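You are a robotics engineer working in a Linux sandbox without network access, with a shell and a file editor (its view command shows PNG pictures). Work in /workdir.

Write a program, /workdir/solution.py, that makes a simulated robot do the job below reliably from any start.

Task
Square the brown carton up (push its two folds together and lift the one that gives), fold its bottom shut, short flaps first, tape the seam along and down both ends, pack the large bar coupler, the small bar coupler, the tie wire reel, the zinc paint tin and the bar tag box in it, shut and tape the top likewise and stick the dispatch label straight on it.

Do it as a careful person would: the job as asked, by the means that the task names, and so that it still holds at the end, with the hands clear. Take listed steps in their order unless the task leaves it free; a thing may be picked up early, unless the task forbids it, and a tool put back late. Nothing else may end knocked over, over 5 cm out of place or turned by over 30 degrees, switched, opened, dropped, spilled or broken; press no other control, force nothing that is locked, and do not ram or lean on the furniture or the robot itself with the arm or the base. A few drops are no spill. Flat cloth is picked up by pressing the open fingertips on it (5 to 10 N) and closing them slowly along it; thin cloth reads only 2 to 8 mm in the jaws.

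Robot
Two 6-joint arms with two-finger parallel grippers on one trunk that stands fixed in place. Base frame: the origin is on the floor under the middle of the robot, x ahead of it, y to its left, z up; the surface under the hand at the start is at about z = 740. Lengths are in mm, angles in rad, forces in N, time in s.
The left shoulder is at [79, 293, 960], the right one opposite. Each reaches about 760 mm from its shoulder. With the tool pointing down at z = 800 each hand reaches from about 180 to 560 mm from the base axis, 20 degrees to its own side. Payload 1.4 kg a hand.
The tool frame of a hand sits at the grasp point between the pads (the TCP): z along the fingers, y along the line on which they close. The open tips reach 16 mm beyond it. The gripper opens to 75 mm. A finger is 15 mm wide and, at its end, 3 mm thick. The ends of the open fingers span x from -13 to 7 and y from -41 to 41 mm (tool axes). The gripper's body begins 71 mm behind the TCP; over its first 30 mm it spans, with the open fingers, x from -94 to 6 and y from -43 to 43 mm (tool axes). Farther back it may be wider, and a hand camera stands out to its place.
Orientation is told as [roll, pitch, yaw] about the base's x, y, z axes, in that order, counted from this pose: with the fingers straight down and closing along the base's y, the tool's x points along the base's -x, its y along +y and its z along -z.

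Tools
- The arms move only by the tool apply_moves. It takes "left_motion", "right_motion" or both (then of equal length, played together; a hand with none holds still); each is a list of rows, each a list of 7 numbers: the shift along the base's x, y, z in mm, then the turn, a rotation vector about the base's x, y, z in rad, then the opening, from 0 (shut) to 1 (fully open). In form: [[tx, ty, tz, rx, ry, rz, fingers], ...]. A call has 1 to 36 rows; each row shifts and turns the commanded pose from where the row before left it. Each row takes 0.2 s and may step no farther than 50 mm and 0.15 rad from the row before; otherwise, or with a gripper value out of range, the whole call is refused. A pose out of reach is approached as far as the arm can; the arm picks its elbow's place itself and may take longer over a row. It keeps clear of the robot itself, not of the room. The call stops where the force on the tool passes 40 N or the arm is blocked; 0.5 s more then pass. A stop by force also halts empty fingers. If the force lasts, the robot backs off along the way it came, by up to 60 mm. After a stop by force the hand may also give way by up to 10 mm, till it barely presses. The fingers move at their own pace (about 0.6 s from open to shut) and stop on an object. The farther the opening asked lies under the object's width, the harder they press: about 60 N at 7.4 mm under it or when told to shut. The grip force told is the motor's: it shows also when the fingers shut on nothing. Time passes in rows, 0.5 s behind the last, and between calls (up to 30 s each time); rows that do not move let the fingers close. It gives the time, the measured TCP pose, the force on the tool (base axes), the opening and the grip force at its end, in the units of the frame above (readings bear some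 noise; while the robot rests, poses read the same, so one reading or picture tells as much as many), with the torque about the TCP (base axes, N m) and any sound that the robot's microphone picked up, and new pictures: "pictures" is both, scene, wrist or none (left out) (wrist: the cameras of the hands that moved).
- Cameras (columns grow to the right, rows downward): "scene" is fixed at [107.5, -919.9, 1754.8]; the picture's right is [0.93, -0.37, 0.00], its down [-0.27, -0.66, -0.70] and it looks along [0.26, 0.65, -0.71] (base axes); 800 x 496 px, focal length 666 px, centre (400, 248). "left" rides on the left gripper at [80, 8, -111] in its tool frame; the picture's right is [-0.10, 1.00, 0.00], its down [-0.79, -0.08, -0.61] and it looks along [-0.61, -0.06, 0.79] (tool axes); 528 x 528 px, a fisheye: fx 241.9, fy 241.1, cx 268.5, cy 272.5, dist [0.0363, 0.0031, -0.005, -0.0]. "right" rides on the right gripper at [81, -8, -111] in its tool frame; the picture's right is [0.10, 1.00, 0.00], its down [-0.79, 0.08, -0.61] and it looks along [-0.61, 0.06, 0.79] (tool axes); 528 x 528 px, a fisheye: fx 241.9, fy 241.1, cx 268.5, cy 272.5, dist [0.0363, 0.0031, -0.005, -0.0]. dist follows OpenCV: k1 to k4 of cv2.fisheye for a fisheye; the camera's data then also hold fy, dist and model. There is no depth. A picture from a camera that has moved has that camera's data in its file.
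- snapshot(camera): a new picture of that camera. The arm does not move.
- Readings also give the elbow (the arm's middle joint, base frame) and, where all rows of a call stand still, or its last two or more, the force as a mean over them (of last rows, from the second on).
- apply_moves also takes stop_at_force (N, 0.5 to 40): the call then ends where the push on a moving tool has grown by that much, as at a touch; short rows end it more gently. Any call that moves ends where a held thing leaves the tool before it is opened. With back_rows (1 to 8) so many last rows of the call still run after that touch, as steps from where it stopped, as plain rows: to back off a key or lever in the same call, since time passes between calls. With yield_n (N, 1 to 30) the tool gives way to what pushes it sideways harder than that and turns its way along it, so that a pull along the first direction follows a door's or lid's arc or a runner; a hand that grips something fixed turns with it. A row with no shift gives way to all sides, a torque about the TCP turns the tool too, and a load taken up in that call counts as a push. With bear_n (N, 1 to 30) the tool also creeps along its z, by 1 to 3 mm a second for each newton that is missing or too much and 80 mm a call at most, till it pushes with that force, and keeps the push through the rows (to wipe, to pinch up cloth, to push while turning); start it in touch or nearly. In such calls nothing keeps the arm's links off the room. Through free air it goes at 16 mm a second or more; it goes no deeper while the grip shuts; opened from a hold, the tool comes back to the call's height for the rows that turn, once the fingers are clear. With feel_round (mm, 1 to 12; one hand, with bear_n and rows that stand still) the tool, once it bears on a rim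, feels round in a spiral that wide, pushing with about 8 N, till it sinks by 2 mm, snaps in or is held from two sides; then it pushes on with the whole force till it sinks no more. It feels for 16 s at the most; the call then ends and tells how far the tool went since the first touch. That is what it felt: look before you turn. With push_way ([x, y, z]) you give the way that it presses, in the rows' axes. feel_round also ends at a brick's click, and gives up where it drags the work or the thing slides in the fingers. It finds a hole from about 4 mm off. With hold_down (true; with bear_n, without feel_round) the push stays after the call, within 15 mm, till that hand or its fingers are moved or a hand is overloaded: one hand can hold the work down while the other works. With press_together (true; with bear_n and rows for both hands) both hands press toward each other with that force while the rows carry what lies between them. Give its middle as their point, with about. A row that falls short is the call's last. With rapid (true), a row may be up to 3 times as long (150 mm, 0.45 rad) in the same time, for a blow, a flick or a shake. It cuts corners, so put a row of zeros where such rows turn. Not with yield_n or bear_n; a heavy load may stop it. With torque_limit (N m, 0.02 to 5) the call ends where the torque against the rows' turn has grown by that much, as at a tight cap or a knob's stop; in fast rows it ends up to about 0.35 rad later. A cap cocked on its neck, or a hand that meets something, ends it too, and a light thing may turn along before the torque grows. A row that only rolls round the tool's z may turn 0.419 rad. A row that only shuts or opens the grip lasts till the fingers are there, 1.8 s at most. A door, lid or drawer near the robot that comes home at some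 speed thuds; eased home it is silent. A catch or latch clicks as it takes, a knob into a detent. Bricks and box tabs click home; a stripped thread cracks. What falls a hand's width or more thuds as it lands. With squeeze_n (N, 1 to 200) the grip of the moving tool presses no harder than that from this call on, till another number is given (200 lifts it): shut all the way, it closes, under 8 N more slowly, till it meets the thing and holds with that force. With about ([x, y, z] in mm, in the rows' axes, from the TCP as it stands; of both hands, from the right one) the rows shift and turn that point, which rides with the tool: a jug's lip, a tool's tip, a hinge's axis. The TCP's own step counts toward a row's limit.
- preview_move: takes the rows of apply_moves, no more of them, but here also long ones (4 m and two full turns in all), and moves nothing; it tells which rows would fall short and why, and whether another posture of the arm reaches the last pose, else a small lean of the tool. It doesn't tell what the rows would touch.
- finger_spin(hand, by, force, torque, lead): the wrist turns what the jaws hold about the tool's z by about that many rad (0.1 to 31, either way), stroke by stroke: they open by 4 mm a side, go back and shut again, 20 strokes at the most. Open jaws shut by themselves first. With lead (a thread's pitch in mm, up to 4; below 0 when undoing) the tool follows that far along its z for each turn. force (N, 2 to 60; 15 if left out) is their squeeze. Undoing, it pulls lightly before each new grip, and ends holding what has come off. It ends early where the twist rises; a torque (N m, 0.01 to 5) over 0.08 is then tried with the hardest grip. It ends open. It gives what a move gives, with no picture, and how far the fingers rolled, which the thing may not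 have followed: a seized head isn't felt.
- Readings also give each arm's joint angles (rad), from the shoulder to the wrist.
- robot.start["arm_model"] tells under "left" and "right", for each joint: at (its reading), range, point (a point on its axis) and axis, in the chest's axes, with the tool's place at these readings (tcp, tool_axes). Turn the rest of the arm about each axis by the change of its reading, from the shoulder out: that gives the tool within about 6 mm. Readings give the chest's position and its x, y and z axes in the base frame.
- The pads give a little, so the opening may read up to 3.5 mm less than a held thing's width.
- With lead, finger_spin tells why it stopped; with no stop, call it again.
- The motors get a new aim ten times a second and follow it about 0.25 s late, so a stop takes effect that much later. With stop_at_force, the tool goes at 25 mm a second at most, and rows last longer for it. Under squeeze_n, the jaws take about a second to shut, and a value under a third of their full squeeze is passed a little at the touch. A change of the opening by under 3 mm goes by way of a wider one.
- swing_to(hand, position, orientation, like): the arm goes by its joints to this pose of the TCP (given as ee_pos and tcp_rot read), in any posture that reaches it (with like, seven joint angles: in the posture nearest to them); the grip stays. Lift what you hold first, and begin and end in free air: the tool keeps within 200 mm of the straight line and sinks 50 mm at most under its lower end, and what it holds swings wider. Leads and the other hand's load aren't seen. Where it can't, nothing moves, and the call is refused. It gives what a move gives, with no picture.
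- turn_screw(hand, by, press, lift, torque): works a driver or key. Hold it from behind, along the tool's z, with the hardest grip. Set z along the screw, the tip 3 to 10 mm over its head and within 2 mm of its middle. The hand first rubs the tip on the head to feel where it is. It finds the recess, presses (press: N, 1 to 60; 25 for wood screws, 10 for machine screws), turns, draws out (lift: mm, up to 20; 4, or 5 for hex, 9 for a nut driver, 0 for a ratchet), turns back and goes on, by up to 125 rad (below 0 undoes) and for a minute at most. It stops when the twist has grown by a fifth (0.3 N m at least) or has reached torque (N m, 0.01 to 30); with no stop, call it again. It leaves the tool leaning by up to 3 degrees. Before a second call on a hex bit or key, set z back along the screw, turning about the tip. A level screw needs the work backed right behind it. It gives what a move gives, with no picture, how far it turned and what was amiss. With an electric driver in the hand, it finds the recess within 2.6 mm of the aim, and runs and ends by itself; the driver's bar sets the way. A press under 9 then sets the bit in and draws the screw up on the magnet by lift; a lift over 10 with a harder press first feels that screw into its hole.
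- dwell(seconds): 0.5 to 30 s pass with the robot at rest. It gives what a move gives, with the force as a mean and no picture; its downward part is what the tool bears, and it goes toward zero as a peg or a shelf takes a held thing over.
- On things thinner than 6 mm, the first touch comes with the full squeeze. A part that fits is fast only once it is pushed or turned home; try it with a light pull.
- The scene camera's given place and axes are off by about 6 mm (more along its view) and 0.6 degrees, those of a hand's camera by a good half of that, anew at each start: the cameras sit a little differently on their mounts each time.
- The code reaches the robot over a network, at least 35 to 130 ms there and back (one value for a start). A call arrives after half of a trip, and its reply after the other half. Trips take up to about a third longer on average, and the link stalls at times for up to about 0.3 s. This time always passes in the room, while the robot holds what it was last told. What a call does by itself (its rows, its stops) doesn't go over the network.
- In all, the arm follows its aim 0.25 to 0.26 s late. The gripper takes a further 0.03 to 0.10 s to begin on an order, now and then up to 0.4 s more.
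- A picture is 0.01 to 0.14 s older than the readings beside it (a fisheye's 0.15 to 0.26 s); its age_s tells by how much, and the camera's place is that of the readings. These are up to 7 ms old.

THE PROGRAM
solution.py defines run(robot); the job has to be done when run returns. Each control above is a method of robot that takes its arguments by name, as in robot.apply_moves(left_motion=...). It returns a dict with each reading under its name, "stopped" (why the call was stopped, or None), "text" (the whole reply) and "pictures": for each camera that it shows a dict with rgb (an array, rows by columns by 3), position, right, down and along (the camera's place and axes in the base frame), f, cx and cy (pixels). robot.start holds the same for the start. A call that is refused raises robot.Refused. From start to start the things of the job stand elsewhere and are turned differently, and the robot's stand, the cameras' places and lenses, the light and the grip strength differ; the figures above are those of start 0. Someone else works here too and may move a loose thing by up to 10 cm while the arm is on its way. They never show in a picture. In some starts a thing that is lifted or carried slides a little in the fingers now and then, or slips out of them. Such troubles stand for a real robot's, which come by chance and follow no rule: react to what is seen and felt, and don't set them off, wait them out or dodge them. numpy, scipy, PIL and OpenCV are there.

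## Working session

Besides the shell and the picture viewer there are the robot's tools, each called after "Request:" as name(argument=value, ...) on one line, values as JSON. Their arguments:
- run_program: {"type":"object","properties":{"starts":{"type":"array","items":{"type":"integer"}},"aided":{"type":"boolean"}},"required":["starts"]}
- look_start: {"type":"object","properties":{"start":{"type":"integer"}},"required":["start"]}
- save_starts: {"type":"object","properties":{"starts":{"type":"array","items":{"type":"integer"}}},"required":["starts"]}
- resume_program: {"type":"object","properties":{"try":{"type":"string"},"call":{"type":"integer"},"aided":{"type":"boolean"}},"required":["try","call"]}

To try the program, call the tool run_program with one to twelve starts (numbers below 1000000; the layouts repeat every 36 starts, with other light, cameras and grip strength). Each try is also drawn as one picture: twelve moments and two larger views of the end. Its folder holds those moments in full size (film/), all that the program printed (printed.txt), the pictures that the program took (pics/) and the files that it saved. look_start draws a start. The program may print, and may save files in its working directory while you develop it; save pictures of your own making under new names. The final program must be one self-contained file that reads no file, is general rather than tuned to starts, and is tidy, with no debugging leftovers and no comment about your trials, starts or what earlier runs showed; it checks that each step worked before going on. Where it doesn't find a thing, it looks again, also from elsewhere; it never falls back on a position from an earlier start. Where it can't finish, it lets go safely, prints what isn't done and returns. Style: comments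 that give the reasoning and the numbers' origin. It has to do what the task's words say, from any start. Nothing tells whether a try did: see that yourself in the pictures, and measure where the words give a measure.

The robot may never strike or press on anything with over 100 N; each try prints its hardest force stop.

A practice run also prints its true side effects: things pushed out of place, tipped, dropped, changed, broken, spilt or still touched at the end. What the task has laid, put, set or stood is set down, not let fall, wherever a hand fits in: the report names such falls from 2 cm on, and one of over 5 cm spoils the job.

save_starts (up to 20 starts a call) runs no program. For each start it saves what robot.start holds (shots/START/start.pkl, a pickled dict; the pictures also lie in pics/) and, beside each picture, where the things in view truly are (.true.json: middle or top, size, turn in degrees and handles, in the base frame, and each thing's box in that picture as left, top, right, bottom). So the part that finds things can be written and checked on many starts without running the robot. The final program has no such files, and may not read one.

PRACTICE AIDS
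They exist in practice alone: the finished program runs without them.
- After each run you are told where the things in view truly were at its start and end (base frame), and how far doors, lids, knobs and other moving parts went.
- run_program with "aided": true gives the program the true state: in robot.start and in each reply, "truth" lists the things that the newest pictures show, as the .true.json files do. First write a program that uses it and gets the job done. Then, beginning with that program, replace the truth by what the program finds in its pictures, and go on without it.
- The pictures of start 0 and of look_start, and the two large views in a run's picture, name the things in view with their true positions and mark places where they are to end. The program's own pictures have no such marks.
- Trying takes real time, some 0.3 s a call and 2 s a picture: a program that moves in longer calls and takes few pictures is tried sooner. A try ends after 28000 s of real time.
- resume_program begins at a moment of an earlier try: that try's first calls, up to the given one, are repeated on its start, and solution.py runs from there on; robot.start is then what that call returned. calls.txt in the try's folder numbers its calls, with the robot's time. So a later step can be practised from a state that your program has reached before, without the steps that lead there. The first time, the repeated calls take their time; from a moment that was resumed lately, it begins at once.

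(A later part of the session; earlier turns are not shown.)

```bash
cd /workdir; cat src/20_arm.py src/30_things.py
```

```text
# ---------------------------------------------------------------------------------------------
# The arms
# ---------------------------------------------------------------------------------------------

# Link lengths and joint ranges follow from robot.start["arm_model"].
UPPER_ARM, FOREARM, FOREARM_BEND, WRIST, HAND, CRANK = 264.0, 252.24, 0.2402, 74.0, 166.2, 44.1
JOINT_MIN = vec(-2.583, -1.535, FOREARM_BEND + 0.1, -1.535, 0.035, -2.059)
JOINT_MAX = vec(3.019, 2.059, 3.054, 1.535, 3.106, 2.059)
STIFFNESS = vec(80, 80, 80, 10, 10, 10)  # N m per rad between a joint's command and its reading
DRAG = 0.0045  # rad by which friction keeps a moving joint behind its command
LINK_WEIGHTS = (14.4, 9.6, 4.6, 9.8)  # upper arm, forearm, wrist and hand; only their ratio counts
FLEX_SHARE = vec(0, 0.3, 0.6, 1, 0, 0)  # the thinner a link, the more it bends unseen per N m
FULL_GAP = 75.0
TIP = vec(-1, 0, 16)  # the middle of the fingers' ends, in the tool frame

# What the readings do not show, and its likely size: six joint offsets, shift and tilt of the
# arm's foot, shift and tilt of the camera on the hand, and the links' flex (rad per N m).
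FAULT_SPREAD = np.r_[[0.05] * 6, [8] * 3, [0.004] * 3, [2.5] * 3, [0.005] * 3, 0.0015]
USUAL_FAULTS = np.r_[np.zeros(18), 0.003]

# One finger as rows of balls: (z, thickness, radius, x of each ball), in the tool frame.
FINGER_ROWS = ((13, 3, 3.5, (-1,)), (5, 4, 4.5, (-8, 1)), (-5, 6, 5.5, (-16, -6, 4)),
               (-18, 12, 8, (-27, -12, 3)), (-34, 21, 11.5, (-41, -20, 0)),
               (-55, 30, 15, (-77, -53, -29, -5)))
FINGERS = np.array([(x, side * (thick - r), z, r, side) for z, thick, r, xs in FINGER_ROWS
                    for x in xs for side in (-1, 1)])
PAD_BALLS = 12  # so many of the first balls make up the pads, which are meant to touch things
# The rest of the hand: slide plate, crank, motor, camera rod and camera.
HAND_BODY = np.array([(x, y, -78, 15) for x in (-80, -56, -32, -8) for y in (-29, 29)]
                     + [(-80, 0, -76, 15), (-8, 0, -76, 15), (-78, 0, -95, 14)]
                     + [(-CRANK, 0, z, 31) for z in (-105, -135, -166)]
                     + [(x, 0, -117, 9) for x in range(-4, 61, 13)] + [(85, 8, -117, 18)], float)
# The motor that stands out from the wrist, from the knuckle and in the wrist's axes.
WRIST_MOTOR = np.array([(-15, 0, -45, 36), (-62, 0, -8, 37), (-77, 0, 15, 18), (-77, 14, 3, 18),
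                        (-77, -14, 3, 18)], float)
BOX_CORNERS = np.array(list(itertools.product((-1, 1), repeat=3)), float)


def headroom(axes, normal):
    """How far the shut hand, apart from its pads, keeps from a plane that its tips touch."""
    balls = np.vstack([FINGERS[PAD_BALLS:, :4], HAND_BODY])
    return ((balls[:, :3] - TIP) @ (normal @ axes) - balls[:, 3]).min() + 3


@dataclass(frozen=True)
class Aim:
    """Where the point `at` of the tool is to be, and what the hand is to exert there."""
    point: np.ndarray
    axes: np.ndarray
    gap: float = 0.0
    force: np.ndarray = field(default_factory=ZERO.copy)
    at: np.ndarray = field(default_factory=TIP.copy)
    torque: np.ndarray = field(default_factory=ZERO.copy)

    @property
    def tool(self):
        return Frame(self.point - self.axes @ self.at, self.axes)

    def but(self, **changes):
        return replace(self, **changes)

    def shifted(self, step):
        return self.but(point=self.point + step)

    def eased(self):
        return self.but(force=ZERO, torque=ZERO)

    def back(self, distance):
        """The same pose drawn back along the fingers, without force."""
        return self.eased().shifted(-distance * self.axes[:, 2])

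    def toward(self, goal, shares):
        """Aims on the straight way to `goal`."""
        start, turn = self.tool(*goal.at), turn_between(self.axes, goal.axes)
        return [goal.but(point=start + s * (goal.point - start),
                         axes=rotation(s * turn) @ self.axes,
                         force=self.force + s * (goal.force - self.force),
                         torque=self.torque + s * (goal.torque - self.torque)) for s in shares]


@dataclass(frozen=True)
class Load:
    """A thing in a hand: its frame and the balls that cover it, both in the tool frame."""
    name: str
    frame: Frame
    balls: np.ndarray
    weight: float
    centre: np.ndarray


class Posture:
    """The links of an arm at joint angles `q` (one row of six for each posture)."""

    def __init__(self, side, q):
        column, pitch = about(2, -side * q[:, 0]), q[:, 1] + q[:, 2]
        self.foot = np.broadcast_to(vec(60, 300 * side, 960), (len(q), 3))
        self.shoulder = self.foot + 20 * column[..., 0]
        self.elbow = self.shoulder + UPPER_ARM * (column @ about(1, q[:, 1]))[..., 2]
        self.wrist = self.elbow + FOREARM * (column @ about(1, pitch - FOREARM_BEND))[..., 2]
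        self.forearm_root = self.elbow - 60 * (column @ about(1, pitch))[..., 0]
        self.lead_loop = self.elbow + column @ about(1, pitch) @ vec(-96, 0, 44)
        self.wrist_axes = column @ about(1, pitch + q[:, 3])
        self.knuckle = self.wrist + WRIST * self.wrist_axes[..., 2]
        self.axes = (self.wrist_axes @ about(0, -side * (q[:, 4] - math.pi / 2))
                     @ about(2, -side * q[:, 5]))
        self.tcp = self.knuckle + self.axes @ vec(CRANK, 0, HAND)
        self.pivots = np.stack([self.foot, self.shoulder, self.elbow, self.wrist,
                                self.knuckle, self.knuckle], 1)
        self.hinges = np.stack([-side * column[..., 2]] + [column[..., 1]] * 3
                               + [-side * self.wrist_axes[..., 0], -side * self.axes[..., 2]], 1)

    def torques(self, points, forces, torques=ZERO):
        """The joint torques with which the arm exerts these forces at these points."""
        moments = np.cross(points[:, None] - self.pivots, forces[..., None, :]) / 1000
        return ((moments + torques[..., None, :]) * self.hinges).sum(-1)

    def own_weight(self):
        """The joint torques that hold the arm itself up."""
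        middles = ((self.shoulder + self.elbow) / 2, (self.elbow + self.wrist) / 2,
                   0.2 * self.wrist + 0.8 * self.knuckle, self.knuckle + 56 * self.axes[..., 2])
        return sum(self.torques(middle, weight * UP) * (np.arange(6) <= last)
                   for middle, weight, last in zip(middles, LINK_WEIGHTS, (1, 2, 3, 5)))


class Arm:
    """One arm. All poses and joint angles are true ones unless they are called `read`."""

    def __init__(self, name):
        self.name = name
        self.side = 1 if name == "left" else -1
        self.faults = USUAL_FAULTS.copy()
        self.aim = None  # what it was last asked for
        self.sent = None  # the command that the robot holds for it, in read coordinates
        self.adrift = False  # a stop has reset that command, so it is known only roughly
        self.effort = np.zeros(6)  # joint torques asked for beyond the arm's own weight
        self.lead = np.zeros(6)  # what is added to the command against the expected friction
        self.trim = np.zeros(6)  # and what is added because the readings showed it missing
        self.read = np.zeros(6)
        self.gap = FULL_GAP
        self.load = None

    def inverse(self, tcp, axes):
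        """Joint angles for many poses, and how far (rad) each keeps from the joints' ends."""
        knuckle = tcp - axes @ vec(CRANK, 0, HAND) - vec(60, 300 * self.side, 960)
        azimuth = np.arctan2(knuckle[:, 1], knuckle[:, 0])
        local = about(2, -azimuth) @ axes
        pitch = (np.arctan2(local[:, 0, 2], local[:, 2, 2]) + 0.8) % (2 * math.pi) - 0.8
        lean = -np.arcsin(np.clip(local[:, 1, 2], -1, 1))
        local = about(0, -lean) @ about(1, -pitch) @ local
        roll = np.arctan2(local[:, 1, 0], local[:, 0, 0])
        out = norm(knuckle[:, :2]) - 20 - WRIST * np.sin(pitch)
        up = knuckle[:, 2] - WRIST * np.cos(pitch)
        stretch = (out ** 2 + up ** 2 - UPPER_ARM ** 2 - FOREARM ** 2) / (2 * UPPER_ARM * FOREARM)
        bend = np.arccos(np.clip(stretch, -1, 1))
        lift = np.arctan2(out, up) - np.arctan2(FOREARM * np.sin(bend),
                                                UPPER_ARM + FOREARM * np.cos(bend))
        elbow = bend + FOREARM_BEND
        q = np.stack([-self.side * azimuth, lift, elbow, pitch - lift - elbow,
                      math.pi / 2 - self.side * lean, -self.side * roll], 1)
        return q, np.minimum(q - JOINT_MIN, JOINT_MAX - q).min(1) - np.maximum(stretch - 1, 0)

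    def footing(self, faults=None):
        """The frame in which the ideal arm stands: shifted and tilted about its foot."""
        faults = self.faults if faults is None else faults
        foot, tilt = vec(60, 300 * self.side, 960), rotation(faults[9:12])
        return Frame(foot + faults[6:9] - tilt @ foot, tilt)

    def solve(self, aims):
        footing = self.footing()
        axes = np.array([aim.axes for aim in aims])
        tcp = np.array([aim.point - aim.axes @ aim.at for aim in aims])
        return self.inverse(footing.local(tcp), footing.axes.T @ axes)

    def efforts(self, q, aims):
        """The joint torques that carry the load and exert what the aims ask for."""
        posture = Posture(self.side, q)
        effort = posture.torques(*(np.array([getattr(aim, part) for aim in aims])
                                   for part in ("point", "force", "torque")))
        if self.load:
            effort += posture.torques(posture.tcp + posture.axes @ self.load.centre,
                                      self.load.weight * UP)
        return effort

    def strain(self, q, effort):
        return -FLEX_SHARE * (Posture(self.side, q).own_weight() + effort)

    def commands(self, q, effort):
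        """Read joint angles to command so that the soft arm gets to `q` and exerts `effort`."""
        return q - self.faults[:6] - self.faults[18] * self.strain(q, effort) + effort / STIFFNESS

    def true_joints(self, read=None, effort=None, faults=None):
        read = self.read[None] if read is None else read
        effort = self.effort[None] if effort is None else effort
        faults = self.faults if faults is None else faults
        return read + faults[:6] + faults[18] * self.strain(read, effort)

    def tools(self, q, faults=None):
        posture, footing = Posture(self.side, q), self.footing(faults)
        return [footing.child(tcp, axes) for tcp, axes in zip(posture.tcp, posture.axes)]

    @property
    def tool(self):
        """Where the tool is now."""
        return self.tools(self.true_joints())[0]

    @property
    def lag(self):
        """How far the point that was last aimed with is from its aim."""
        return self.tool(*self.aim.at) - self.aim.point

    def told_balls(self, aims):
        """The arm as the robot checks it against itself: at its commands, and without a load."""
        q = self.solve(aims)[0]
        ideal = Arm(self.name)
        balls = np.concatenate(ideal.balls(self.commands(q, self.efforts(q, aims)), self.gap), 1)
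        return balls[:, balls[0, :, 3] > 12]

    def balls(self, q, gaps):
        """Balls (x, y, z, radius) that cover the hand with its load, and the arm's links."""
        posture, footing = Posture(self.side, q), self.footing()
        parts = [FINGERS[:, :4], HAND_BODY * vec(1, self.side, 1, 1)]
        hand = np.tile(np.vstack(parts + ([self.load.balls] if self.load else [])), (len(q), 1, 1))
        hand[:, :len(FINGERS), 1] += np.reshape(gaps, (-1, 1)) / 2 * FINGERS[:, 4]
        hand[..., :3] = posture.tcp[:, None] + hand[..., :3] @ np.swapaxes(posture.axes, 1, 2)
        links = [(posture.shoulder + s * (posture.elbow - posture.shoulder), 46)
                 for s in (0, 0.2, 0.4, 0.6, 0.8, 1)]
        links += [(posture.forearm_root + s * (posture.wrist - posture.forearm_root), 38)
                  for s in (0, 0.2, 0.4, 0.6, 0.8, 1)]
        links += [(posture.knuckle + posture.wrist_axes @ ball[:3], ball[3]) for ball in WRIST_MOTOR]
        links += [(posture.lead_loop, 46)]
        links = np.stack([np.c_[centre, np.full(len(q), r)] for centre, r in links], 1)
        for group in (hand, links):
            group[..., :3] = footing.world(group[..., :3])
        return hand, links
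# ---------------------------------------------------------------------------------------------
# The things on the bench
# ---------------------------------------------------------------------------------------------

@dataclass(frozen=True)
class Prism:
    """A convex outline (anticlockwise, in the frame's x and y) drawn out to +-`half` along z."""
    name: str
    frame: Frame
    outline: np.ndarray
    half: float

    @property
    def extent(self):
        return np.r_[np.abs(self.outline).max(0), self.half]

    def distance(self, points):
        """From the points to the box, or for a round outline the cylinder, that holds it."""
        local = self.frame.local(points)
        if len(self.outline) > 8:
            beyond = np.stack([norm(local[..., :2]), np.abs(local[..., 2])], -1) - self.extent[1:]
        else:
            beyond = np.abs(local) - self.extent
        return norm(np.maximum(beyond, 0)) + np.minimum(beyond.max(-1), 0)

    def hull(self):
        """Points all over its sides."""
        ring = np.vstack(np.linspace(self.outline, np.roll(self.outline, 1, 0),
                                     24 // len(self.outline), endpoint=False))
        return self.frame.world(np.vstack([np.c_[ring, np.full(len(ring), z)]
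                                           for z in np.linspace(-self.half, self.half, 4)]))

    def balls(self):
        """Balls (x, y, z, radius) that nearly fill it."""
        radius = max(self.extent.min(), 8)
        reach = np.maximum(self.extent - radius, 0)
        spots = np.array(list(itertools.product(*(
            np.linspace(-r, r, 1 + math.ceil(1.5 * r / radius)) for r in reach))))
        if len(self.outline) > 8:
            spots[:, :2] *= np.minimum(reach[0] / (norm(spots[:, :2]) + 1e-9), 1)[:, None]
        return np.c_[self.frame.world(spots), np.full(len(spots), radius + 2)]


def block(name, frame, size):
    corners = np.array([(1, 1), (-1, 1), (-1, -1), (1, -1)]) * vec(*size[:2]) / 2
    return Prism(name, frame, corners, size[2] / 2)


def rod(name, frame, diameter, length, sides=20):
    angles = np.arange(sides) * 2 * math.pi / sides
    return Prism(name, frame, diameter / 2 * np.c_[np.cos(angles), np.sin(angles)], length / 2)


LARGE, SMALL, REEL, TIN, TAGS = ("large bar coupler", "small bar coupler", "tie wire reel",
                                 "zinc paint tin", "bar tag box")
GUN, LABEL, FEEDER = "tape gun", "dispatch label", "label feeder"
# Length, width and height. A thing's own x runs along its length.
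SIZES = {LARGE: (60, 37, 32), SMALL: (50, 30, 26), REEL: (56, 56, 30), TIN: (52, 52, 40),
         TAGS: (75, 45, 30), FEEDER: (118, 120, 75), LABEL: (114, 76, 0.4)}
GOODS, ROUND = (LARGE, SMALL, REEL, TIN, TAGS), (REEL, TIN)
# The gun lies on its side. Its frame is in the middle of the handle, with x toward the nose.
GUN_HEIGHT = 58.0
ROLLER, ROLLER_RADIUS = vec(227.5, -32, 0), 12.0
TAPE_ROLL = vec(125, 26.5, 0)
LABEL_LEAD = 26.0  # the label's middle lies so far before the feeder's; 24 mm of it stand free
# The robot's own beam and mast.
TRUNK = (block("trunk", Frame(vec(35, 0, 823), np.eye(3)), (250, 900, 60)),
         rod("trunk", Frame(vec(-59, 0, 1300), np.eye(3)), 70, 900))


@dataclass(frozen=True)
class Thing:
    name: str
    x: float
    y: float
    yaw: float
    foot: float = BENCH

    @property
    def frame(self):
        height = GUN_HEIGHT if self.name == GUN else SIZES[self.name][2]
        return Frame(vec(self.x, self.y, self.foot + height / 2), rz(self.yaw))

    def prisms(self, frame=None):
        name, frame = self.name, frame or self.frame
        if name == GUN:
            return [block(name, frame, (127, 20, 28)),
                    rod(name, frame.child(TAPE_ROLL), 106, 49),
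                    rod(name, frame.child(ROLLER), 2 * ROLLER_RADIUS, 52)]
        length, width, height = SIZES[name]
        if name in (LARGE, SMALL):  # hexagonal bars lying on a flat
            return [rod(name, frame.child(ZERO, rz(90) @ rx(90)), width, length, 6)]
        if name in (REEL, TIN):
            return [rod(name, frame, width, height)]
        return [block(name, frame, SIZES[name])]


LENGTH, WIDTH, CARD, FLAP = 240.0, 170.0, 3.5, 86.0  # inside sizes, card thickness, flap depth
LONG_RIM, SHORT_RIM = 50.5, 47.0  # from the walls' middle to the long and short flaps' creases
FLOOR = BENCH + 2 * CARD
SIDES = ("left", "right", "near", "far")
OPEN, SHUT = (0.0,) * 4, (90.0,) * 4


@dataclass(frozen=True)
class Carton:
    """The carton. Its frame is in the middle of the four walls: x to the far long wall, y to the
    left end and z out of the upper mouth. When it is `lying`, that mouth faces the robot and the
    far wall is on top. `corner` is 2 degrees when it is flat and 90 when it is square."""
    x: float
    y: float
    yaw: float
    lying: bool = True
    corner: float = 2.0
    upper: tuple = OPEN  # how far the flaps are folded in, in the order of SIDES
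    lower: tuple = OPEN
    name = "carton"

    @property
    def frame(self):
        if self.lying:
            height = CARD + WIDTH / 2 * sin(self.corner)
        else:
            height = LONG_RIM + max(CARD / 2, FLAP * cos(min(self.lower[2:])))
        return Frame(vec(self.x, self.y, BENCH + height), rz(self.yaw) @ ry(-90 * self.lying))

    @property
    def ground(self):
        """The level frame on the bench under the carton's middle."""
        return Frame(vec(self.x, self.y, BENCH), rz(self.yaw))

    def changed(self, by):
        """The carton with x, y, yaw, corner and the four upper flaps changed by so much."""
        return replace(self, x=self.x + by[0], y=self.y + by[1], yaw=self.yaw + by[2],
                       corner=max(self.corner + by[3], 1), upper=tuple(self.upper + by[4:]))

    def folded(self, **angles):
        return replace(self, upper=tuple(map(angles.get, SIDES, self.upper)))

    def wall(self, side):
        """The frame in the middle of a wall: x out of the carton, y along the wall, z as ours."""
        across = vec(sin(self.corner), -cos(self.corner), 0)
        middle, heading = {"left": (vec(0, LENGTH / 2, 0), self.corner),
                           "right": (vec(0, -LENGTH / 2, 0), self.corner + 180),
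                           "near": (-WIDTH / 2 * across, 180), "far": (WIDTH / 2 * across, 0)}[side]
        return self.frame.child(middle, rz(heading)).child((CARD / 2, 0, 0))

    def flap(self, side, angle, end=1):
        """The frame in the middle of a flap's crease: x out of its outer face, z to its edge."""
        rim = SHORT_RIM if side in SIDES[:2] else LONG_RIM
        return self.wall(side).child((0, 0, end * rim), rx(90 - 90 * end) @ ry(-angle))

    def prisms(self):
        parts = []
        for i, side in enumerate(SIDES):
            span, rim = (WIDTH, SHORT_RIM) if i < 2 else (LENGTH, LONG_RIM)
            parts.append(block(f"carton {side} wall", self.wall(side), (CARD, span, 2 * rim)))
            for end, word, angles in ((1, "upper", self.upper), (-1, "lower", self.lower)):
                middle = self.flap(side, angles[i], end).child((0, 0, FLAP / 2))
                parts.append(block(f"carton {word} {side} flap", middle, (CARD, span - 6, FLAP)))
        return parts
```

```bash
cd /workdir; cat src/40_motion.py
```

```text
# ---------------------------------------------------------------------------------------------
# Moving
# ---------------------------------------------------------------------------------------------

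ROW_TIME, ROWS_PER_CALL = 0.2, 36
ROW_SHIFT, ROW_TURN = 45.0, 0.135  # nine tenths of what apply_moves allows in one row
FAR = 80.0  # clearances beyond this are all alike
ROBOT_BERTH = 15.0  # the robot refuses poses that come near itself, so keep further from it
PARKED = {name: Aim(vec(390, 290 * side, 1240), pointing(-15 * side, 25))  # out of all ways
          for name, side in (("left", 1), ("right", -1))}


class Halted(Setback):
    """The robot ended a call early."""


def between(first, second):
    """The least distance between two sets of balls, for each posture."""
    a, b = first[..., :3] - vec(400, 0, 900), second[..., :3] - vec(400, 0, 900)
    squares = ((a ** 2).sum(-1)[..., None] + (b ** 2).sum(-1)[..., None, :]
               - 2 * a @ np.swapaxes(b, -1, -2))
    return (np.sqrt(np.maximum(squares, 0)) - first[..., 3:] - second[..., None, :, 3]).min((1, 2))


class Rig:
    """The robot and what is known of the things around it."""

    def __init__(self, robot):
        self.robot = robot
        self.arms = self.left, self.right = Arm("left"), Arm("right")
        self.things = {}  # by name; a thing that is in a hand is that arm's load instead
        self.fixtures = []  # other shapes to keep clear of
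        self.bench = None  # a prism whose outline is the bench top's
        self.random = np.random.default_rng(0)
        self.heard = []
        self.gun_home = None  # where the gun belongs, while it is in use
        self.scene_faults = np.zeros(6)  # shift and tilt of the scene camera, in its own axes
        self.casts = {}  # each camera's colour cast
        self.take(robot.start)
        for arm in self.arms:
            self.reset(arm, arm.gap)

    @property
    def carton(self):
        return self.things[Carton.name]

    def note(self, thing):
        self.things[thing.name] = thing
        return thing

    def other(self, arm):
        return self.right if arm is self.left else self.left

    def take(self, reply):
        """Take over the readings of a reply."""
        for arm in self.arms:
            axes = Rotation.from_euler("xyz", reply[arm.name + "_tcp_rot"]).as_matrix() @ DOWNWARD
            arm.read = arm.inverse(vec(*reply[arm.name + "_ee_pos"])[None], axes[None])[0][0]
            arm.gap = float(reply[arm.name + "_finger_gap"])
        if reply.get("heard"):
            self.heard.append(str(reply["heard"]))

    def reset(self, arm, gap):
        """The robot's command for this arm is where the arm stands."""
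        arm.sent = arm.read
        arm.effort = arm.lead = arm.trim = np.zeros(6)
        arm.aim = Aim(arm.tool(*TIP), arm.tool.axes, min(gap, FULL_GAP))

    # -- clearance ------------------------------------------------------------------------------

    def obstacles(self, ignore=()):
        shapes = [prism for thing in self.things.values() for prism in thing.prisms()]
        return [shape for shape in shapes + self.fixtures if not shape.name.startswith(ignore)]

    def gauge(self, arm, ignore=(), touch=(), beside=True):
        """A function of joint angles and gaps that tells how much room the arm has there.

        Shapes whose names begin as in `ignore` do not count, those in `touch` (and the "bench")
        do not count for the pads. `beside` lists the other arm's aims; True takes it where it is
        and False leaves it out."""
        shapes = [(shape, 0) for shape in self.obstacles(ignore)]
        shapes += [(shape, ROBOT_BERTH) for shape in TRUNK]
        bounds = [shape.frame.world(BOX_CORNERS * shape.extent) for shape, _ in shapes]
        other = self.other(arm)
        if beside:
            aims = [other.aim] if beside is True else beside
            others = np.vstack(np.concatenate(other.balls(other.solve(aims)[0], other.gap), 1))
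            others = others[others[:, 3] > 7]

        def room(q, gaps):
            hand, links = arm.balls(q, np.maximum(gaps, arm.gap) if arm.load else gaps)
            balls = np.concatenate([hand, links[:, 3:]], 1)
            pads = np.arange(balls.shape[1]) < PAD_BALLS
            pads[len(FINGERS) + len(HAND_BODY):hand.shape[1]] = True  # the load touches, too
            free = balls[..., 2] - balls[..., 3] - BENCH
            if "bench" in touch:
                free[:, pads] = FAR
            low, high = balls[..., :3] - balls[..., 3:] - FAR, balls[..., :3] + balls[..., 3:] + FAR
            for (shape, berth), corners in zip(shapes, bounds):
                near = ((high > corners.min(0)) & (low < corners.max(0))).all(-1)
                if shape.name.startswith(touch):
                    near[:, pads] = False
                if near.any():
                    some = balls[near]
                    free[near] = np.minimum(free[near],
                                            shape.distance(some[:, :3]) - some[:, 3] - berth)
            stout = balls[0, :, 3] > 7
            own = between(hand[:, stout[:hand.shape[1]]], links[:, :10]) - ROBOT_BERTH
            free = np.where(own > 0, free.min(1), np.minimum(free.min(1), own))
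            if beside:
                free = np.minimum(free, between(balls[:, stout], others) - ROBOT_BERTH)
            return free
        return room

    def rate(self, arm, ways, enough=20.0, beside=True, **rules):
        """For each way (a list of aims) the least room on it, up to `enough`. Nearness to the
        joints' ends counts alike: 0.1 rad is worth 10 mm."""
        aims = [aim for way in ways for aim in way]
        q, spare = arm.solve(aims)
        command = arm.commands(q, arm.efforts(q, aims))
        # Near full stretch a radian of the elbow is worth few millimetres.
        spare = np.minimum(spare + 0.05, np.minimum((command - JOINT_MIN) * vec(1, 1, 0.4, 1, 1, 1),
                                                    JOINT_MAX - command).min(1))
        starts = np.cumsum([0] + [len(way) for way in ways[:-1]])
        scores = np.minimum(100 * spare - 1000 * np.maximum(0.03 - spare, 0), enough)
        reachable = np.minimum.reduceat(scores, starts) > 0
        check = np.flatnonzero(np.repeat(reachable, [len(way) for way in ways]))
        gaps, room = np.array([aim.gap for aim in aims]), self.gauge(arm, beside=beside, **rules)
        other = self.other(arm)
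        others = [other.told_balls([other.aim] if beside is True else beside)] if beside else []
        for chunk in filter(len, np.array_split(check, len(check) // 300 + 1)):
            told = arm.told_balls([aims[i] for i in chunk])
            own = ([between(told, np.vstack(balls)) for balls in others]
                   + [(shape.distance(told[..., :3]) - told[..., 3]).min(1) for shape in TRUNK])
            scores[chunk] = np.min([scores[chunk], room(q[chunk], gaps[chunk]),
                                    np.min(own, 0) - ROBOT_BERTH], 0)
        return np.minimum.reduceat(scores, starts) - 100 * ~reachable

    def best(self, arm, make, choices, cost=None, least=0.0, **rules):
        """The choice for which make(*choice) is the roomiest way, less its cost (in mm)."""
        choices = list(choices)
        scores = self.rate(arm, [make(*choice) for choice in choices], **rules)
        costs = np.array([cost(*choice) if cost else 0 for choice in choices])
        if scores.max() < least:
            raise Setback(f"the {arm.name} hand has no room ({scores.max():.0f} mm at best)")
        return choices[int(np.argmax(np.where(scores >= least, scores - costs, -np.inf)))]

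    # -- playing rows ---------------------------------------------------------------------------

    def play(self, tracks, **options):
        """Send tracks {arm: (joint angles, efforts, gaps)} of equal length as rows."""
        commands = {}
        for arm, (q, effort, _) in tracks.items():
            command = arm.commands(q, effort) + arm.trim
            for row, step in zip(command, np.diff(q, axis=0, prepend=arm.solve([arm.aim])[0])):
                arm.lead = np.clip(arm.lead + 1.5 * step, -DRAG, DRAG)
                row += arm.lead
            commands[arm] = np.vstack([arm.sent, command])
        # Cut up any step that would be too long for one row.
        parts = 1
        for arm, command in commands.items():
            posture = Posture(arm.side, command)
            parts = np.maximum(parts, np.ceil(np.maximum(
                norm(np.diff(posture.tcp, axis=0)) / (ROW_SHIFT + 2),
                norm(turn_between(posture.axes[:-1], posture.axes[1:])) / (ROW_TURN + 0.005))))
        times = np.r_[0, np.concatenate([i + np.arange(1, n + 1) / n for i, n in enumerate(parts)])]
        steps = np.ceil(times[1:]).astype(int) - 1
        rows = {}
        for arm, command in commands.items():
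            fine = np.stack([np.interp(times, np.arange(len(command)), c) for c in command.T], 1)
            posture = Posture(arm.side, fine)
            rows[arm] = np.c_[np.diff(posture.tcp, axis=0),
                              turn_between(posture.axes[:-1], posture.axes[1:]),
                              np.clip(tracks[arm][2][steps] / FULL_GAP, 0, 1)]
        for chunk in np.array_split(np.arange(len(steps)), math.ceil(len(steps) / ROWS_PER_CALL)):
            self.send({arm: rows[arm][chunk] for arm in rows}, **options)
        for arm, command in commands.items():
            arm.sent, arm.effort = command[-1], tracks[arm][1][-1]

    def send(self, rows, **options):
        motions = {arm.name + "_motion": np.round(part, 6).tolist() for arm, part in rows.items()}
        try:
            reply = self.robot.apply_moves(**motions, **options)
            trouble = reply["stopped"] or next(
                (f"{key}: {reply[key]}" for key in reply if "out of reach" in key), None)
            self.take(reply)
        except self.robot.Refused as refusal:
            trouble = f"refused: {refusal}"
        if trouble:  # this sets the commands of both hands back to where they are
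            for arm in self.arms:
                holding = arm.load or (arm.aim.gap == 0 and arm.gap < 8)
                self.reset(arm, 0.0 if holding else arm.gap)
                arm.adrift = True
            raise Halted(trouble)

    def move(self, ways, speed=80.0, **options):
        """Lead the hands along straight lines through their aims, {arm: aims}, in step."""
        last = {arm: arm.aim for arm in ways}
        samples = {arm: [] for arm in ways}
        for i in range(max(map(len, ways.values()))):
            goals = {arm: way[min(i, len(way) - 1)] for arm, way in ways.items()}
            # A turn counts as the way of a point 120 mm out, a change of force as the 5 mm
            # per N by which the arm gives.
            length = max(max(norm(goal.point - last[arm].tool(*goal.at)),
                             120 * norm(turn_between(last[arm].axes, goal.axes)),
                             5 * norm(goal.force - last[arm].force)) for arm, goal in goals.items())
            count = max(1, math.ceil(length / (speed * ROW_TIME)))
            for arm, goal in goals.items():
                samples[arm] += last[arm].toward(goal, np.arange(1, count + 1) / count)
            last = goals
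        tracks = {}
        for arm, aims in samples.items():
            q, spare = arm.solve(aims)
            if spare.min() < -0.1:
                raise Setback(f"the {arm.name} hand cannot reach")
            tracks[arm] = q, arm.efforts(q, aims), np.array([aim.gap for aim in aims])
        self.play(tracks, **options)
        for arm in ways:
            arm.aim = last[arm]

    def grip(self, arm, gap, **options):
        """Work the fingers alone; such a row lasts until they are there."""
        self.send({arm: np.array([[0] * 6 + [gap / FULL_GAP]] * 2)}, **options)
        arm.aim = arm.aim.but(gap=gap)

    def grasp(self, arm, name, width, held, weight, centre=ZERO):
        """Shut the fingers on a thing, which then lies at the frame `held` in the hand."""
        self.grip(arm, 0)
        print(f"  grasp {name} {arm.gap:.1f} of {width}")  # DEV
        if not -6 < arm.gap - width < 5:  # the pads give by up to 3.5 mm
            raise Setback(f"the fingers have missed the {name}")
        balls = np.vstack([prism.balls() for prism in self.things.pop(name).prisms(held)])
        arm.load = Load(name, held, balls, weight, held.world(centre))

    def release(self, arm, thing, gap):
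        """Open the fingers on a load that has been set down as `thing`."""
        self.grip(arm, gap)
        arm.load, arm.aim = None, arm.aim.eased()
        self.note(thing)

    def settle(self, *arms, within=1.5):
        """In free air, add to the commands what friction has kept the joints from doing."""
        for _ in range(2):
            late = [arm for arm in arms if norm(arm.lag) > within]
            if not late:
                return
            for arm in late:
                missing = arm.solve([arm.aim])[0][0] - arm.true_joints()[0]
                arm.trim = np.clip(arm.trim + 0.8 * missing, -0.04, 0.04)
            self.move({arm: [arm.aim] for arm in late})

    # -- free travel ----------------------------------------------------------------------------

    def route(self, arm, goal, berth, **rules):
        """Corner postures of a free way to `goal`: two random trees, then cut short."""
        ends = arm.solve([arm.aim, goal])[0]
        gap, room = max(arm.aim.gap, goal.gap), self.gauge(arm, **rules)
        tight = np.minimum(room(ends, gap), berth) - 1.5

        def free(a, b):
            """Near a tight end the way need only be as roomy as that end."""
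            q = np.linspace(a, b, int(np.abs(b - a) @ vec(25, 25, 20, 12, 9, 5)) + 2)
            need = (tight + 30 * norm(q[:, None] - ends)).min(1)
            return (room(q, gap) >= np.minimum(need, berth)).all()

        if free(*ends):
            return ends
        slack = vec(0.5, 0.7, 0.7, 0.8, 0.6, 0.6)
        low = np.maximum(ends.min(0) - slack, JOINT_MIN + arm.faults[:6] + 0.1)
        high = np.minimum(ends.max(0) + slack, JOINT_MAX + arm.faults[:6] - 0.1)
        trees = [[[ends[0]]], [[ends[1]]]]  # each tree is a list of ways from its root
        for turn in range(900):
            tree, facing = trees[turn % 2], trees[1 - turn % 2]
            target = self.random.uniform(low, high)
            way = min(tree, key=lambda w: norm(w[-1] - target))
            new = way[-1] + unit(target - way[-1]) * min(norm(target - way[-1]),
                                                         self.random.uniform(0.1, 0.7))
            if not free(way[-1], new):
                continue
            tree.append(way + [new])
            rest = min(facing, key=lambda w: norm(w[-1] - new))
            if free(new, rest[-1]):
                corners = (way + [new] + rest[::-1])[::1 - 2 * (turn % 2)]
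                break
        else:
            raise Setback(f"the {arm.name} arm finds no free way")
        for _ in range(25):
            i, j = sorted(self.random.choice(len(corners) - 1, 2, replace=False))
            a, b = (corners[k] + self.random.random() * (corners[k + 1] - corners[k])
                    for k in (i, j))
            if free(a, b):
                corners = corners[:i + 1] + [a, b] + corners[j + 1:]
        return np.array(corners)

    def travel(self, goals, berth=25.0, pace=1.0, ignore=()):
        """Bring the hands to their goals, {arm: aim}, through free air: together if they then
        keep apart, else one after the other."""
        if len(goals) == 2:
            try:
                routes = {arm: self.route(arm, goal, berth, ignore=ignore, beside=False)
                          for arm, goal in goals.items()}
                tracks = self.paced(routes, pace)
                apart = between(*(np.concatenate(arm.balls(tracks[arm], FULL_GAP), 1)
                                  for arm in self.arms))
                if apart.min() >= min(berth + ROBOT_BERTH, apart[0] - 2, apart[-1] - 2):
                    return self.follow(tracks, goals)
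            except Setback:
                pass
            first = max(goals, key=lambda arm: self.rate(arm, [[goals[arm]]], enough=FAR)[0])
            for arm in (first, self.other(first)):
                self.travel({arm: goals[arm]}, berth, pace, ignore)
            return None
        routes = {arm: self.route(arm, goal, berth, ignore=ignore) for arm, goal in goals.items()}
        return self.follow(self.paced(routes, pace), goals)

    @staticmethod
    def paced(routes, pace):
        """The routes cut into equally many rows, with a gentle start and end."""
        fine, clocks = {}, {}
        for arm, corners in routes.items():
            fine[arm] = np.vstack([np.linspace(a, b, 12) for a, b in zip(corners, corners[1:])])
            posture = Posture(arm.side, fine[arm])
            clocks[arm] = np.r_[0, np.cumsum(1e-6 + np.maximum.reduce([
                norm(np.diff(posture.tcp, axis=0)) / ROW_SHIFT,
                norm(turn_between(posture.axes[:-1], posture.axes[1:])) / ROW_TURN,
                np.abs(np.diff(fine[arm], axis=0)).max(1) / 0.2]))]
        count = math.ceil(max(clock[-1] for clock in clocks.values()) / pace)
        shares = np.r_[np.arange(count) + 0.6, count] / count
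        return {arm: np.stack([np.interp(shares * clock[-1], clock, q) for q in fine[arm].T], 1)
                for arm, clock in clocks.items()}

    def follow(self, tracks, goals):
        for arm in tracks:
            arm.trim = np.zeros(6)
        self.play({arm: (q, arm.efforts(q, [goals[arm].eased()] * len(q)),
                         np.full(len(q), goals[arm].gap)) for arm, q in tracks.items()})
        for arm, goal in goals.items():
            arm.aim = goal.eased()
            if arm.adrift:
                self.anchor(arm)

    def anchor(self, arm):
        """Rows are relative, so after a stop tell the robot the command outright."""
        posture = Posture(arm.side, arm.sent[None])
        angles = Rotation.from_matrix(posture.axes[0] @ DOWNWARD).as_euler("xyz")
        try:
            self.take(self.robot.swing_to(hand=arm.name, position=posture.tcp[0].tolist(),
                                          orientation=angles.tolist(),
                                          like=np.insert(arm.sent, 2, 0).tolist()))
            arm.adrift = False
        except self.robot.Refused:
            pass
```

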